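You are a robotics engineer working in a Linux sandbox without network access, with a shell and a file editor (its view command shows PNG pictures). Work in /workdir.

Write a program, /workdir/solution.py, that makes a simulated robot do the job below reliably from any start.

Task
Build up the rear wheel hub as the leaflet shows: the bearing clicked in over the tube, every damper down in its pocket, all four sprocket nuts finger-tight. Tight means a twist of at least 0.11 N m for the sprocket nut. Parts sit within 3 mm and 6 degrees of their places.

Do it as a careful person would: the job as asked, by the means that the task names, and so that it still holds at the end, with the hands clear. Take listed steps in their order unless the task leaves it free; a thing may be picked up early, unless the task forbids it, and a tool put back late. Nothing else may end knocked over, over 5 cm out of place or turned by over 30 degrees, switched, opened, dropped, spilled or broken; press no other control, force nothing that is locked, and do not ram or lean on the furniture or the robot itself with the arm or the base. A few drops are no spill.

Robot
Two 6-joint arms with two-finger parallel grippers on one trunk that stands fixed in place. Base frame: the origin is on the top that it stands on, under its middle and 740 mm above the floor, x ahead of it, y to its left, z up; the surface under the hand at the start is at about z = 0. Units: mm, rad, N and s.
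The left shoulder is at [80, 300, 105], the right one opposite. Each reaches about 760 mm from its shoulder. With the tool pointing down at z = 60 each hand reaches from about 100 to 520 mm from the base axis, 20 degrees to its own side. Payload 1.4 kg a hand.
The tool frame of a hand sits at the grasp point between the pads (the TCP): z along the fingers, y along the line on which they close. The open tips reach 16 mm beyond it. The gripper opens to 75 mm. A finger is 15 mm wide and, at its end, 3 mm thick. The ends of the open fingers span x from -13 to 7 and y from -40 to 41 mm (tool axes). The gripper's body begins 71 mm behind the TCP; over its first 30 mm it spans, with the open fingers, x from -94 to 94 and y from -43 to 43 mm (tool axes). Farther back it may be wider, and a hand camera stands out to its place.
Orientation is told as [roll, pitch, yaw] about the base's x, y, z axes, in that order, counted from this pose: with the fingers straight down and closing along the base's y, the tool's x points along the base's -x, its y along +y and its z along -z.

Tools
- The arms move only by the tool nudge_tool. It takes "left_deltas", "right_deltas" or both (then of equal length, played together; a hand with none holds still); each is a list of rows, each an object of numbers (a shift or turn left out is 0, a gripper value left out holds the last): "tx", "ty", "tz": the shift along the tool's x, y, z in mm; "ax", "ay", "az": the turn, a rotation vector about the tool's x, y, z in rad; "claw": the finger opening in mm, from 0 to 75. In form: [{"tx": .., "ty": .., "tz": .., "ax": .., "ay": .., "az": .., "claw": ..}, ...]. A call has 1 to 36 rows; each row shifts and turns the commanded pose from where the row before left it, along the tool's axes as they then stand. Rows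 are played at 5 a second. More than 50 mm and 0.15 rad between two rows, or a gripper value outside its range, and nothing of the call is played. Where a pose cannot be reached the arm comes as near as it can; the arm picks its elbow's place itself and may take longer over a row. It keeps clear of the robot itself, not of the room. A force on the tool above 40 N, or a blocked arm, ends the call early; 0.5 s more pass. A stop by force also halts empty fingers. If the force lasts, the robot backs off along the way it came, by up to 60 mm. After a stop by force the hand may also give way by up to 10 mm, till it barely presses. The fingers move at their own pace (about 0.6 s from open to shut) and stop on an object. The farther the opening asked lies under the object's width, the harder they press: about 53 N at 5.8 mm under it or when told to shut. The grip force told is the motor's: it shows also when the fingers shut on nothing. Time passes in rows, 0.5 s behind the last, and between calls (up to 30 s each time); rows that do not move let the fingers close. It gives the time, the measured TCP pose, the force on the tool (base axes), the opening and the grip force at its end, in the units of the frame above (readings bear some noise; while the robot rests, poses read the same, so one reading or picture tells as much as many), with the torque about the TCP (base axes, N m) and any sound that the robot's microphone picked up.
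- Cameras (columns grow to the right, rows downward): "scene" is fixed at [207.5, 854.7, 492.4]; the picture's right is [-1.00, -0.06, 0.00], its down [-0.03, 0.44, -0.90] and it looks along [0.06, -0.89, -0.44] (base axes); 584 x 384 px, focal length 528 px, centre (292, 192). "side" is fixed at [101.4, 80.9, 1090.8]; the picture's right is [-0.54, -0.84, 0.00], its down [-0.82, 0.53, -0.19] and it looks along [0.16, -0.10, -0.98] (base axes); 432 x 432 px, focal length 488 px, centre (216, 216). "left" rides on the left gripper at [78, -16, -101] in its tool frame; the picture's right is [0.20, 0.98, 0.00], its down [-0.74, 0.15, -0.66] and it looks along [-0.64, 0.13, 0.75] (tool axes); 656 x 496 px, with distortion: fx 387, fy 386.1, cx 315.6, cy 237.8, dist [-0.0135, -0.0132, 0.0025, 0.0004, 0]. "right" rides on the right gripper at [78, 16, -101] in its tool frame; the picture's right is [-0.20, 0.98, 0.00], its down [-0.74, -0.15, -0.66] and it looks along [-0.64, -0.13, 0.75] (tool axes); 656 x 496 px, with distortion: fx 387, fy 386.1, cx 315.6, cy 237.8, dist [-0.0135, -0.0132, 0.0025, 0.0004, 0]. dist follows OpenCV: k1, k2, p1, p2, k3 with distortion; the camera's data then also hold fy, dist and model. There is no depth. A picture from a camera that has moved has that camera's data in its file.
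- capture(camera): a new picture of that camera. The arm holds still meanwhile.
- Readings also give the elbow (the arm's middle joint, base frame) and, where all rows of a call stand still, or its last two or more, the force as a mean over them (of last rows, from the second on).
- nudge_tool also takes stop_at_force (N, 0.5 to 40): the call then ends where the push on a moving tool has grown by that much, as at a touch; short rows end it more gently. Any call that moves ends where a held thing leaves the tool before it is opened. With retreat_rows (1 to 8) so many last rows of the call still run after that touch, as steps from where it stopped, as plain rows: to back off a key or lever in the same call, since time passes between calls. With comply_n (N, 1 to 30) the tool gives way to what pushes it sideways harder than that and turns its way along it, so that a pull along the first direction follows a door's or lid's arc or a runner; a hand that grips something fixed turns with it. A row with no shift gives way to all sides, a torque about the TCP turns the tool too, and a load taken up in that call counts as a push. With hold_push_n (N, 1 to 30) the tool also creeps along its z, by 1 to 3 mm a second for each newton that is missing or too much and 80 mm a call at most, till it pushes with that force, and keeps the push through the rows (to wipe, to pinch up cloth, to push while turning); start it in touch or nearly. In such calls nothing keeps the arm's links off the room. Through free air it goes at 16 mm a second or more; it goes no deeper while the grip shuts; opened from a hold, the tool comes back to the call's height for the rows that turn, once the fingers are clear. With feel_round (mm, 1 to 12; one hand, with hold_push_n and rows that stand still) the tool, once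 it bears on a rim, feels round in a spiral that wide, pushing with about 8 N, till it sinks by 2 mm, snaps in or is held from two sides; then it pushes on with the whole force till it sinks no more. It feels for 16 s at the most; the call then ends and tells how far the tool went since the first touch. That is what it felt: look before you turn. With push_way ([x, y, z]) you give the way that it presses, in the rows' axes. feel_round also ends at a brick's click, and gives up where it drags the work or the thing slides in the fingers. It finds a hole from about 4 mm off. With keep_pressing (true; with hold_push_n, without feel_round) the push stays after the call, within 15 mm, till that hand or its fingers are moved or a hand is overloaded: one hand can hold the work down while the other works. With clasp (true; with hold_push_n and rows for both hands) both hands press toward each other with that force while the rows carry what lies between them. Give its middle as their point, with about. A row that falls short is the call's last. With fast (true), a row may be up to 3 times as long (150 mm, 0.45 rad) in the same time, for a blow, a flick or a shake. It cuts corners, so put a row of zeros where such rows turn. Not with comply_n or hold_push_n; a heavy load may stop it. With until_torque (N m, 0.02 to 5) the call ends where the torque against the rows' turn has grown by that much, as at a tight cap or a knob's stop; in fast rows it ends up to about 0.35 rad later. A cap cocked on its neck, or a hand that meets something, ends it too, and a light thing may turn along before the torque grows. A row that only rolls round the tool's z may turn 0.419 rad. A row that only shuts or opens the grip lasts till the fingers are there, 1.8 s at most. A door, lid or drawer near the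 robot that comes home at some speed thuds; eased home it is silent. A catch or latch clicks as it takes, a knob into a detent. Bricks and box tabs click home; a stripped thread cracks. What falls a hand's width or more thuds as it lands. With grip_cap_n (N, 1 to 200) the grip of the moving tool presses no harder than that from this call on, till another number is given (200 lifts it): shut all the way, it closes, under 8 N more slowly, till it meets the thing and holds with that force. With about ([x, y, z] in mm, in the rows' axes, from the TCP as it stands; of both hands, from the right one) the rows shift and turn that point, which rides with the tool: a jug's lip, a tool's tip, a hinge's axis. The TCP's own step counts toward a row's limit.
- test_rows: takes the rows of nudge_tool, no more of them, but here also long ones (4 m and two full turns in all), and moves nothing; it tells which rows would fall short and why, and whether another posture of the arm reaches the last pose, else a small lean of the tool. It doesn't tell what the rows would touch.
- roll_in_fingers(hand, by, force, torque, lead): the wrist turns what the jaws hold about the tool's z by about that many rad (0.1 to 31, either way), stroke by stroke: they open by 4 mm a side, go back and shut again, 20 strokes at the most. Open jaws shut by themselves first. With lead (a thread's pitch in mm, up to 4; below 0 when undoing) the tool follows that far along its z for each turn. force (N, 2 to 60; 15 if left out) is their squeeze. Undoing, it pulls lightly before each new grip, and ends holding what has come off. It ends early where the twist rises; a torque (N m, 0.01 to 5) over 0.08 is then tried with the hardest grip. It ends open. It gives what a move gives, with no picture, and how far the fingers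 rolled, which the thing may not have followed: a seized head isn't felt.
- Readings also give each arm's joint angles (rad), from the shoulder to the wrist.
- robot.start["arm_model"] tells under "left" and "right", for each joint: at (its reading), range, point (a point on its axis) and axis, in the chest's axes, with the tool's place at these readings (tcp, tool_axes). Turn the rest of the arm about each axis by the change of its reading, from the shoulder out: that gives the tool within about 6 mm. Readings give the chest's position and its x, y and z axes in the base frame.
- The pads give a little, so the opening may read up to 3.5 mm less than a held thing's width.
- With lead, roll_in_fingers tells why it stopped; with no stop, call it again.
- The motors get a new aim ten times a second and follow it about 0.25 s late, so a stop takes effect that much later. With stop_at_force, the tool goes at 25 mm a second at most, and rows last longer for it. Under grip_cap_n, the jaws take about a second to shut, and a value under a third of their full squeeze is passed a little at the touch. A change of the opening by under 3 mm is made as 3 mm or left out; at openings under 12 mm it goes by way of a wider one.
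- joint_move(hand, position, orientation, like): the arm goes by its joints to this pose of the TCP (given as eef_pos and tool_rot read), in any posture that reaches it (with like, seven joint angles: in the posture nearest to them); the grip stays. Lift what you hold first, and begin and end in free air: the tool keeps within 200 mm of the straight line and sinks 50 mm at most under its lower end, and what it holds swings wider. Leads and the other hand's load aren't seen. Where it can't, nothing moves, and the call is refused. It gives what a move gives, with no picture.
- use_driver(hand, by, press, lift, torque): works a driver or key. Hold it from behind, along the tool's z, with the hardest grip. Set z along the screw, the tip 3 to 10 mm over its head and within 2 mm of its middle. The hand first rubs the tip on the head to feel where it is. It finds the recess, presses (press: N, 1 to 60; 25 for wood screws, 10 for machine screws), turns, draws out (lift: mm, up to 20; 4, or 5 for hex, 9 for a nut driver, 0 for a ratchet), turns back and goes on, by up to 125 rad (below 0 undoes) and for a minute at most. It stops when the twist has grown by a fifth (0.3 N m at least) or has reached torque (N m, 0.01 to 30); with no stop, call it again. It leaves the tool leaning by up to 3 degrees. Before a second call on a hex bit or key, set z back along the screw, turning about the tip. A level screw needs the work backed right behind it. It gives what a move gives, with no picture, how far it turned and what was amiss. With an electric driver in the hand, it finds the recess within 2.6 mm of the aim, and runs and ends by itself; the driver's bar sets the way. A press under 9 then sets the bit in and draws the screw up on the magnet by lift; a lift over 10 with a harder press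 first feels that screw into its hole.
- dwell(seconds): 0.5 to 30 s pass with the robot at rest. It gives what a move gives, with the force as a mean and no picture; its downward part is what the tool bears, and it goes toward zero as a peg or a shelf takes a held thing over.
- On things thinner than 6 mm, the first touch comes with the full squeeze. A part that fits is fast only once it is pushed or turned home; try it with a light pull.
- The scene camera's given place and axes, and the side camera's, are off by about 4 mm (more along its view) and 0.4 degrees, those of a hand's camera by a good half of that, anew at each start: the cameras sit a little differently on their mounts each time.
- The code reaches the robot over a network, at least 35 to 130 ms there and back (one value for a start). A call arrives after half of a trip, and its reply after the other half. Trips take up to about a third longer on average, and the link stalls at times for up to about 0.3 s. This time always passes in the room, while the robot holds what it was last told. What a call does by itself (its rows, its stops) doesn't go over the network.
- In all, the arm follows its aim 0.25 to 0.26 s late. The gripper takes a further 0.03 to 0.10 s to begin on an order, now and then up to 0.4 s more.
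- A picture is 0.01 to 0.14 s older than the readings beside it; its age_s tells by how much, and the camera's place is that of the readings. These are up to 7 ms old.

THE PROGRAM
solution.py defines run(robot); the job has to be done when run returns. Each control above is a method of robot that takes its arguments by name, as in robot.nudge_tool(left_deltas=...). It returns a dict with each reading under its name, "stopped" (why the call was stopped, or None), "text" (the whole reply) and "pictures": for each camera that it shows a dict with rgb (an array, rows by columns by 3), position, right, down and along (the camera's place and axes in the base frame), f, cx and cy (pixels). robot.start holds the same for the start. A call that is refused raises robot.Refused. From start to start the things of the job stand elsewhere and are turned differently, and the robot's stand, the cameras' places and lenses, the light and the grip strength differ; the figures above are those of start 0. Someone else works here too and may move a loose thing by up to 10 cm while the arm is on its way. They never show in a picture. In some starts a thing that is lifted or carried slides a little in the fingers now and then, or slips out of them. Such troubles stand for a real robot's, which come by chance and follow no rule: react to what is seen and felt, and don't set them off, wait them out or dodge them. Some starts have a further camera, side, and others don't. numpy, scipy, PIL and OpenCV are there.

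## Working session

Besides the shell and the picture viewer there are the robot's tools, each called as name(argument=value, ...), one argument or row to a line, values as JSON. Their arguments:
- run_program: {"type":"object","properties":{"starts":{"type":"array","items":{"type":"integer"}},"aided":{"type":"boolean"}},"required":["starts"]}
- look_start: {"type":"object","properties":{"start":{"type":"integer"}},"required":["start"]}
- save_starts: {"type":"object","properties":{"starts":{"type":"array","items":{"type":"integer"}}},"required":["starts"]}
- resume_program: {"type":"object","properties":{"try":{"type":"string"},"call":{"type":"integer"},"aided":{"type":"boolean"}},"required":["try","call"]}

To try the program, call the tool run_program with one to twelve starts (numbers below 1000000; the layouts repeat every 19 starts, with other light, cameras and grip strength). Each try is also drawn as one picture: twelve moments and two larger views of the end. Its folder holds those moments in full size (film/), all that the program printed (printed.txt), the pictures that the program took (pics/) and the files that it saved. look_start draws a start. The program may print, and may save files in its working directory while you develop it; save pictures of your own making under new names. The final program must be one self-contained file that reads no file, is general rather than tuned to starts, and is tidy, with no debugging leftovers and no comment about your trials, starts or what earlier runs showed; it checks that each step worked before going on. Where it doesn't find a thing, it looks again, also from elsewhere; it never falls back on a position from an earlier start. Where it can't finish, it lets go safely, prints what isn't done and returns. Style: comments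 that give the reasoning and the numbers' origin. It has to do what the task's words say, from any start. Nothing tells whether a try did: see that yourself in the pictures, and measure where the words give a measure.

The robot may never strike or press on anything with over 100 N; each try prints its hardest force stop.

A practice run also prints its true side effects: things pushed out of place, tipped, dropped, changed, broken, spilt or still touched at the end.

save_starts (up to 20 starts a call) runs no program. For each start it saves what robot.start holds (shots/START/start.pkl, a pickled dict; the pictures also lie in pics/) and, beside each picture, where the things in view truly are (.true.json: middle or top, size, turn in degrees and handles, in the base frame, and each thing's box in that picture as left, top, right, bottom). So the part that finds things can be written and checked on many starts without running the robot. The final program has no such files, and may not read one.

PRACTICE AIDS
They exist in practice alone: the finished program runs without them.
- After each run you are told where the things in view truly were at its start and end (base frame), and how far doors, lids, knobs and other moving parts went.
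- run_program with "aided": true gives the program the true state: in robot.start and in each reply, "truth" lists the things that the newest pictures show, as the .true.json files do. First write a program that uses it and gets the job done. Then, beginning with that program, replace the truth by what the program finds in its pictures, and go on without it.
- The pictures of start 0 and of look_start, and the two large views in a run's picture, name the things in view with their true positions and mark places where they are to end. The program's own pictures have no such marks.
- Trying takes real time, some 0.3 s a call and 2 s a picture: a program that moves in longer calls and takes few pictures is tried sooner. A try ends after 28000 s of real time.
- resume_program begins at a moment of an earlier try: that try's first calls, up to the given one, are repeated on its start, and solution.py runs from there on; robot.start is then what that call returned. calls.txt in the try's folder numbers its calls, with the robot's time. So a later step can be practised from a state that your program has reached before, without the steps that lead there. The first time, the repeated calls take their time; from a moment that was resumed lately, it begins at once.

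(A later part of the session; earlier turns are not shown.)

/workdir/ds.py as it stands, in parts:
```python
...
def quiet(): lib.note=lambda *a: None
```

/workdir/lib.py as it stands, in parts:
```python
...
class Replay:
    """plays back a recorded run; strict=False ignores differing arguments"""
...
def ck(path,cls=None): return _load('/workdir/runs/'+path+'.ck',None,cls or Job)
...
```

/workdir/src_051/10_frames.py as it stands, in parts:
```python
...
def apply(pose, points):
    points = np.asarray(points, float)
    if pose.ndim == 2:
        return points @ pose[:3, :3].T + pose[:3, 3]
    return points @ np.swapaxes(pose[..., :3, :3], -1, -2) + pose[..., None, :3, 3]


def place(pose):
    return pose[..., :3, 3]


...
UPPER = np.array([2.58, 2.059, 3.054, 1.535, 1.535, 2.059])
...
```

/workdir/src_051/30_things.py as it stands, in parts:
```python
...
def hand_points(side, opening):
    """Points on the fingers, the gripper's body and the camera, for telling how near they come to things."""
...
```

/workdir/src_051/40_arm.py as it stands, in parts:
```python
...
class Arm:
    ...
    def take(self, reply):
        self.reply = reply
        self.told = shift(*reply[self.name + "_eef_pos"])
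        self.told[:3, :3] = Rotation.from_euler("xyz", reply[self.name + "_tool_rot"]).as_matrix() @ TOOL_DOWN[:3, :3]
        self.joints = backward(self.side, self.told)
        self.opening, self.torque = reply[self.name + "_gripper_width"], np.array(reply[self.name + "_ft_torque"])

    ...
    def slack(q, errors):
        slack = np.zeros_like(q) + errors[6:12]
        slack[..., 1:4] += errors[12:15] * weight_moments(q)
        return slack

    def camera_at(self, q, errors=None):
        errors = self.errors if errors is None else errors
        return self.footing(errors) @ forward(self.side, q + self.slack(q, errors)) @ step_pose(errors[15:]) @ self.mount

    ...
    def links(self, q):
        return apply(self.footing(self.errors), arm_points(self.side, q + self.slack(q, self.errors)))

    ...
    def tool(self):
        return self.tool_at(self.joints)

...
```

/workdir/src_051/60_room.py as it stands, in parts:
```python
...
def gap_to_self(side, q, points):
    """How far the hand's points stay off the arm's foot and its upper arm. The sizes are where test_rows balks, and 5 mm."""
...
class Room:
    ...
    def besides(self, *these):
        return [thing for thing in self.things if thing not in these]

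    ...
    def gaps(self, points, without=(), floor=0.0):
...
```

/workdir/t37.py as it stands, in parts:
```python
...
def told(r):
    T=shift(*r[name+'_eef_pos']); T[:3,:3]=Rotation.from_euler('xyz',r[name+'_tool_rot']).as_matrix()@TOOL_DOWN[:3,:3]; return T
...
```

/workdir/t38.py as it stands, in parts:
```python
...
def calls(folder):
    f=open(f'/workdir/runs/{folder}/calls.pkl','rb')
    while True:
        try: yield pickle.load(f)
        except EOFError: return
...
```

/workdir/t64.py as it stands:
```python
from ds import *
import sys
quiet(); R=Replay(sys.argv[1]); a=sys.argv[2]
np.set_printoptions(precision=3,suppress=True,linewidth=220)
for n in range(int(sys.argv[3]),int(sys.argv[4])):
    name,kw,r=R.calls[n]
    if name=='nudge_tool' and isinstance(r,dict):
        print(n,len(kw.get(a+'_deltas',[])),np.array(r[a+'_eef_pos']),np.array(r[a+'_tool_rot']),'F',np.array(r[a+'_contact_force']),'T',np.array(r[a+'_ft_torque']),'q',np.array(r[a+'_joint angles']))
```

View /workdir/v/a.png

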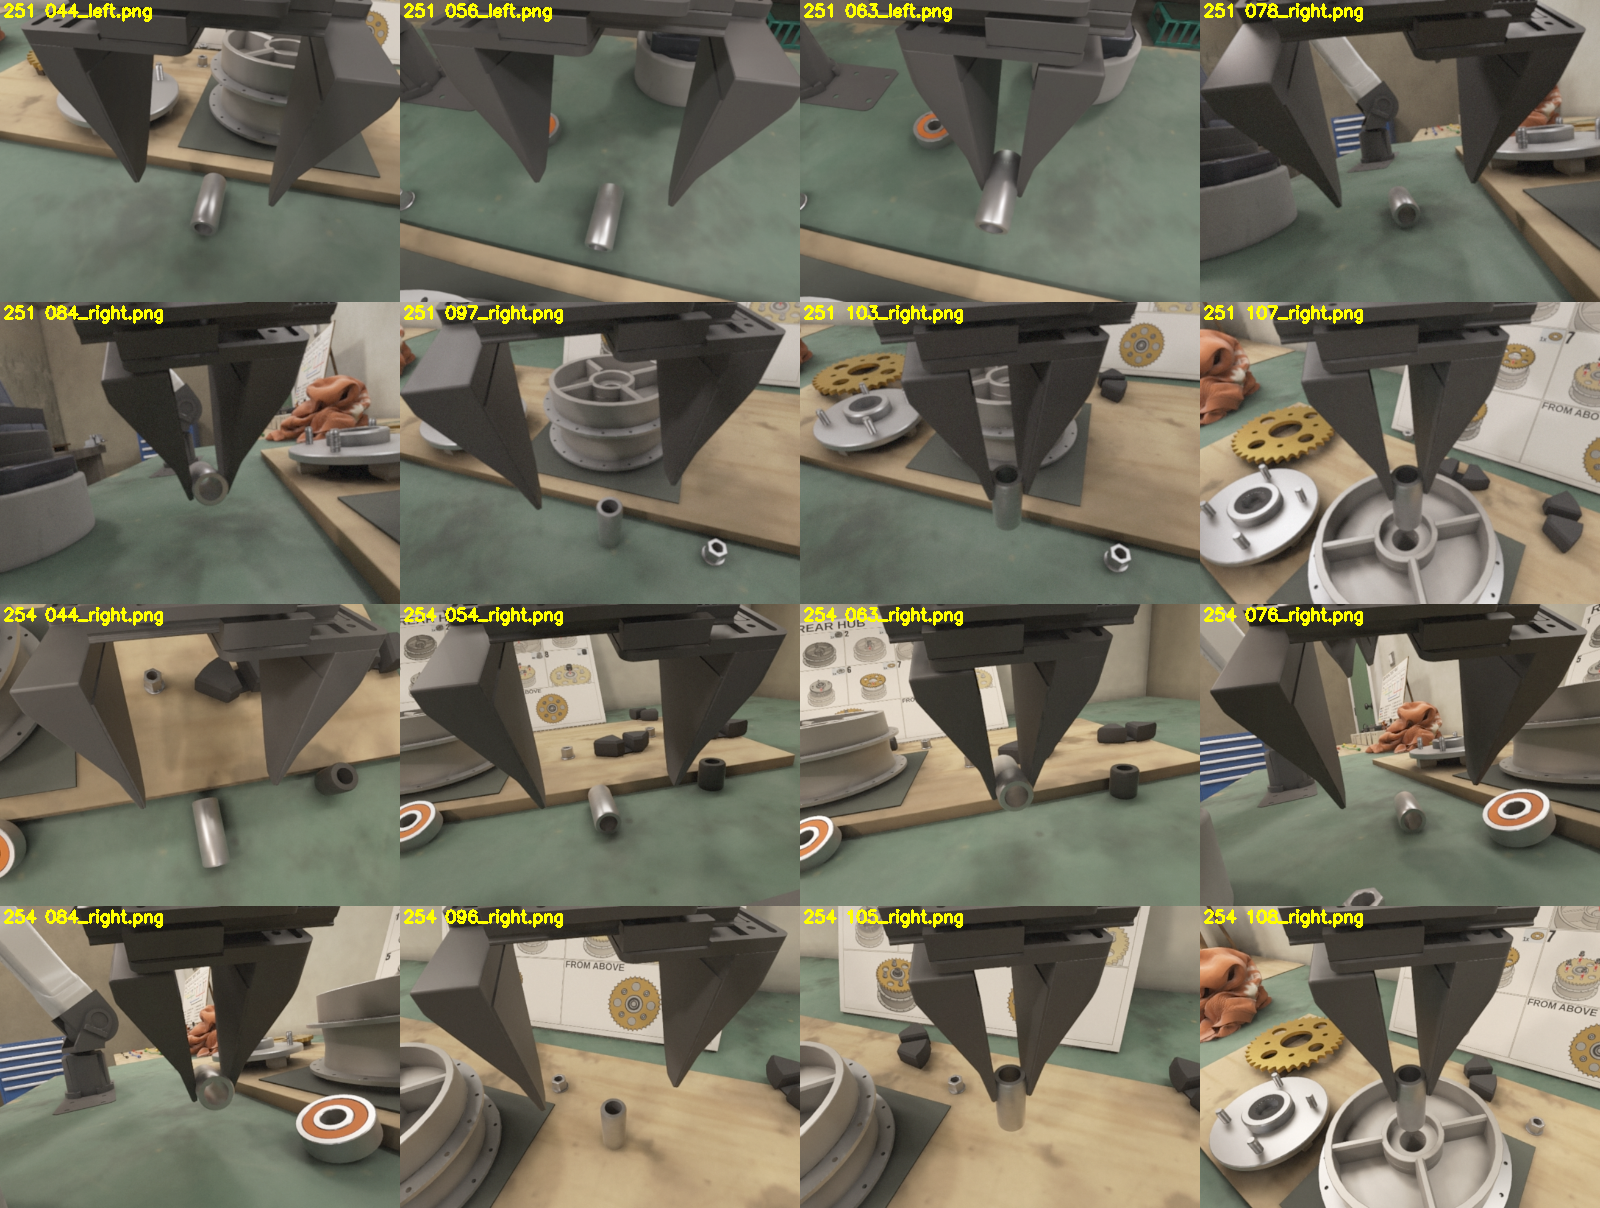

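```bash
cd /workdir && python3 t64.py 042_start197 right 33 41 | cut -c1-175; python3 t64.py 045_start235 right 33 43 | cut -c1-175; sed -n '/^# -* the hand.s form/,/^# -* the things/p' src/30_things.py; cat > t78.py <<'E'
from ds import *
quiet(); np.set_printoptions(precision=1,suppress=True,linewidth=200)
for name,n in (('042_start197',38),('045_start235',40)):
    R=Replay(name); job=ck(name+'/survey'); arm=job.arms[0]; arm.wrist_stop=UPPER[3]; arm.take(R.calls[n][2]); room=job.room
    F=np.array(arm.reply['right_contact_force']); T=arm.torque; r=np.cross(F,T)/F.dot(F)*1000
    print(name,'F',F,'T',T,'lever',r,'in tool',arm.told[:3,:3].T@r,'F tool',arm.told[:3,:3].T@F)
    pts=hand_points(-1,arm.opening); P=apply(arm.tool,pts)
    print(' self',gap_to_self(-1,arm.joints,pts),gap_to_self(-1,arm.joints+arm.slack(arm.joints,arm.errors),pts),'lowest',P[:,2].min(),pts[P[:,2].argmin()], 'lowest body',P[pts[:,2]<-60][:,2].min(),pts[pts[:,2]<-60][P[pts[:,2]<-60][:,2].argmin()])
    for t in room.things:
        g=room.gaps(P,room.besides(t),-999)
        if g.min()<40: print('  ',t.kind.name,g.min().round(1),pts[g.argmin()],P[g.argmin()])
    print(' links',arm.links(arm.joints).ravel(),'cam',place(arm.camera_at(arm.joints)),'tool z',arm.tool[:3,2]*100)
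E
python3 t78.py
```

```text
34 13 [ 211.  -157.7   51.4] [0.    0.346 0.065] F [-1.5 -1.3 -0.5] T [ 0.02 -0.01  0.  ] q [0.538 0.227 0.    1.984 1.237 1.415 0.45 ]
36 4 [ 201.6 -157.4   32.8] [-0.002  0.349  0.066] F [1.  0.3 0.8] T [-0.01 -0.01  0.05] q [0.559 0.236 0.    2.058 1.159 1.41  0.466]
37 5 [ 193.7 -157.9   15.8] [-0.002  0.342  0.064] F [3.1 0.3 9.1] T [-0.21 -0.86  0.13] q [0.572 0.237 0.    2.129 1.077 1.408 0.483]
38 1 [ 193.5 -157.5   14.6] [-0.009  0.34   0.062] F [ 1.7  0.4 15. ] T [-0.23 -1.34  0.1 ] q [0.578 0.239 0.    2.131 1.073 1.414 0.489]
39 4 [ 203.3 -157.4   33.6] [-0.007  0.348  0.063] F [-0.2  0.8 -2.4] T [ 0.   -0.04 -0.06] q [0.557 0.239 0.    2.051 1.164 1.415 0.468]
34 9 [ 211.5 -158.5   51. ] [-0.005  0.342  0.071] F [-0.5  0.3 -0.2] T [ 0.01 -0.06  0.05] q [0.541 0.23  0.    1.984 1.237 1.424 0.445]
36 4 [ 202.8 -157.4   33. ] [0.004 0.345 0.068] F [ 0.3 -1.4  1.8] T [-0.01 -0.01  0.01] q [0.553 0.234 0.    2.058 1.155 1.408 0.461]
37 1 [ 201.  -157.7   32.2] [0.    0.347 0.061] F [-1.3 -2.2 -0.3] T [ 0.05 -0.01  0.04] q [0.555 0.232 0.    2.066 1.152 1.408 0.468]
38 1 [ 202.4 -157.2   32.1] [0.002 0.346 0.061] F [-1.4 -1.9 -1.1] T [ 0.02 -0.01 -0.01] q [0.555 0.236 0.    2.061 1.152 1.408 0.468]
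39 5 [ 194.9 -155.8   15.4] [-0.004  0.338  0.059] F [ 4.8  1.3 12.6] T [-0.21 -0.83  0.07] q [0.576 0.243 0.    2.122 1.073 1.408 0.492]
40 1 [ 194.4 -157.3   14.8] [-0.002  0.344  0.057] F [ 5.3  3.2 15.7] T [-0.49 -1.12  0.2 ] q [0.571 0.243 0.    2.129 1.072 1.407 0.489]
41 4 [ 202.4 -158.    32.3] [0.    0.353 0.063] F [-0.2  1.5 -1.7] T [-0.04 -0.07  0.01] q [0.552 0.241 0.    2.058 1.157 1.407 0.463]
# ---------------------------------------------------------------- the hand's form
# In the tool frame, measured in pictures of the fingers. Each finger is a fin: its front edge (on the
# camera's side) is straight, its back slants away toward -x.

TIP = 16.0
OPEN = 75.0
FINGER_FRONT = 7.0
FINGER_Z = np.array([16.0, 11.0, 0.0, -15.0, -30.0, -45.0, -55.0, -62.0])
FINGER_BACK = np.array([-6.0, -9.8, -18.8, -29.3, -40.2, -62.0, -88.0, -94.0])
FINGER_THICK = np.array([2.7, 3.2, 5.1, 8.8, 15.0, 21.4, 26.0, 28.0])


def finger_slice(z, spacing=1e3):
    """Points on the inner and outer face of the +y finger, shut."""
    back, thick = (np.interp(-z, -FINGER_Z, values) for values in (FINGER_BACK, FINGER_THICK))
    xs = np.linspace(back, FINGER_FRONT, int((FINGER_FRONT - back) / spacing) + 2)
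    return [[x, y, z] for x in xs for y in (0, thick)]


def both_fingers(points, opening):
    points = np.add(points, [0, opening / 2, 0])
    return [points, points * [1, -1, 1]]


def finger_solids(opening):
    pieces = [sum((finger_slice(z) for z in levels), []) for levels in (FINGER_Z[:3], FINGER_Z[2:5], FINGER_Z[4:])]
    return [Solid(points) for piece in pieces for points in both_fingers(piece, opening)]


FINGER_POINTS = sum((finger_slice(z, 5 + (TIP - z) / 5) for z in (16, 12, 7, 1, -6, -15, -25, -36, -47, -60)), [])


def hand_points(side, opening):
    """Points on the fingers, the gripper's body and the camera, for telling how near they come to things."""
    # They lie so close that the standing tube can't pass between them.
    grid = [[x, y, z] for x in np.linspace(-94, 5, 7) for y in np.linspace(-43, 43, 7) for z in (-66, -83, -101)]
    body = [[x, y, z] for x, y, z in grid if x == -94 or abs(y) == 43 or z == -66 and x < -40]
    camera = [[x, y - 16 * side, z] for x, z in ((62, -108), (86, -86), (106, -110), (84, -132)) for y in (-19, 19)]
    return np.vstack(both_fingers(FINGER_POINTS, opening) + [body, camera, [[40, 0, -112]]])


def finger_shape():
    """The outline of the open fingers as their own camera sees it."""
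    edges = []
    for way in (-1, 1):
        back = [[x, way * OPEN / 2, z] for x, z in ((-10.7, 9.8), (-19.75, -1.2), (-30.1, -16.2), (-41.05, -31.2))]
        front = [[6.55, way * (OPEN / 2 + y), z]
                 for y, z in ((2.96, 10.8), (4.76, 0.8), (6.84, -11.2), (13.81, -28.2), (21.41, -46.2))]
        edges += [line(a, b, 8, (-1, 0, 1)) for a, b in zip(back, back[1:])]
        edges += [line(a, b, 8, (0, way, 0)) for a, b in zip(front, front[1:])]
        edges.append(line([5.5, way * (OPEN / 2 + 0.6), TIP], [5.5, way * (OPEN / 2 + 1.4), TIP], 4, Z))
    return Shape(edges)


# ---------------------------------------------------------------- the things
042_start197 F [ 1.7  0.4 15. ] T [-0.2 -1.3  0.1] lever [ 88.3 -15.9  -9.6] in tool [-85.4 -21.5 -19.8] F tool [  3.4   0.2 -14.7]
 self 52.378961599548674 64.63429280205798 lowest 5.3166831362447375 [-6.  18.4 16. ] lowest body 44.76109983326871 [-94.  43. -66.]
   board 4.0 [-18.  -20.6   1. ] [ 203.4 -180.2   14.5]
   damper 8.2 [-92.3 -15.7 -60. ] [ 296.  -174.8   40.4]
   tube 5.5 [ 2.7 15.7 16. ] [ 178.4 -144.     8.8]
   nut 15.4 [-92.3  43.1 -60. ] [ 295.8 -116.1   40. ]
 links [  81.9 -293.6  101.7  133.7 -258.1  358.1  315.1 -145.7  223.6  293.1 -160.3  154.3] cam [ 156.4 -140.8  147.6] tool z [-40.3  -0.7 -91.5]
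045_start235 F [ 5.3  3.2 15.7] T [-0.5 -1.1  0.2] lever [ 64.  -30.7 -15.3] in tool [-63.7 -34.3  -6.4] F tool [  0.1   2.9 -16.6]
 self 52.77098714502738 63.84848830167172 lowest 5.728113544557399 [-6.  18.1 16. ] lowest body 44.971168922719215 [-94.  43. -66.]
   board 3.2 [-18.  -20.3   1. ] [ 203.3 -181.2   14.8]
   damper 8.5 [-92.3 -15.4 -60. ] [ 296.  -176.5   40.5]
   tube 5.3 [  2.7 -15.4  16. ] [ 178.4 -176.2    9.4]
   nut 15.4 [-92.3  42.8 -60. ] [ 296.2 -118.2   40.2]
 links [  81.9 -292.8  101.2  135.3 -257.1  357.2  317.1 -146.4  222.   294.9 -160.8  152.8] cam [ 157.6 -143.8  140.6] tool z [-40.5  -0.3 -91.4]
```

```bash
cd /workdir && md5sum solution.py final_051.py && python3 -m py_compile solution.py && echo compiled && wc -l solution.py && grep -nE "open\(|pickle|truth|np\.load|imread|imwrite|\.save\(" solution.py | head
```

```text
1186282b8e5499cb1fd8ebb216dcbf1b  solution.py
1186282b8e5499cb1fd8ebb216dcbf1b  final_051.py
compiled
2706 solution.py
```

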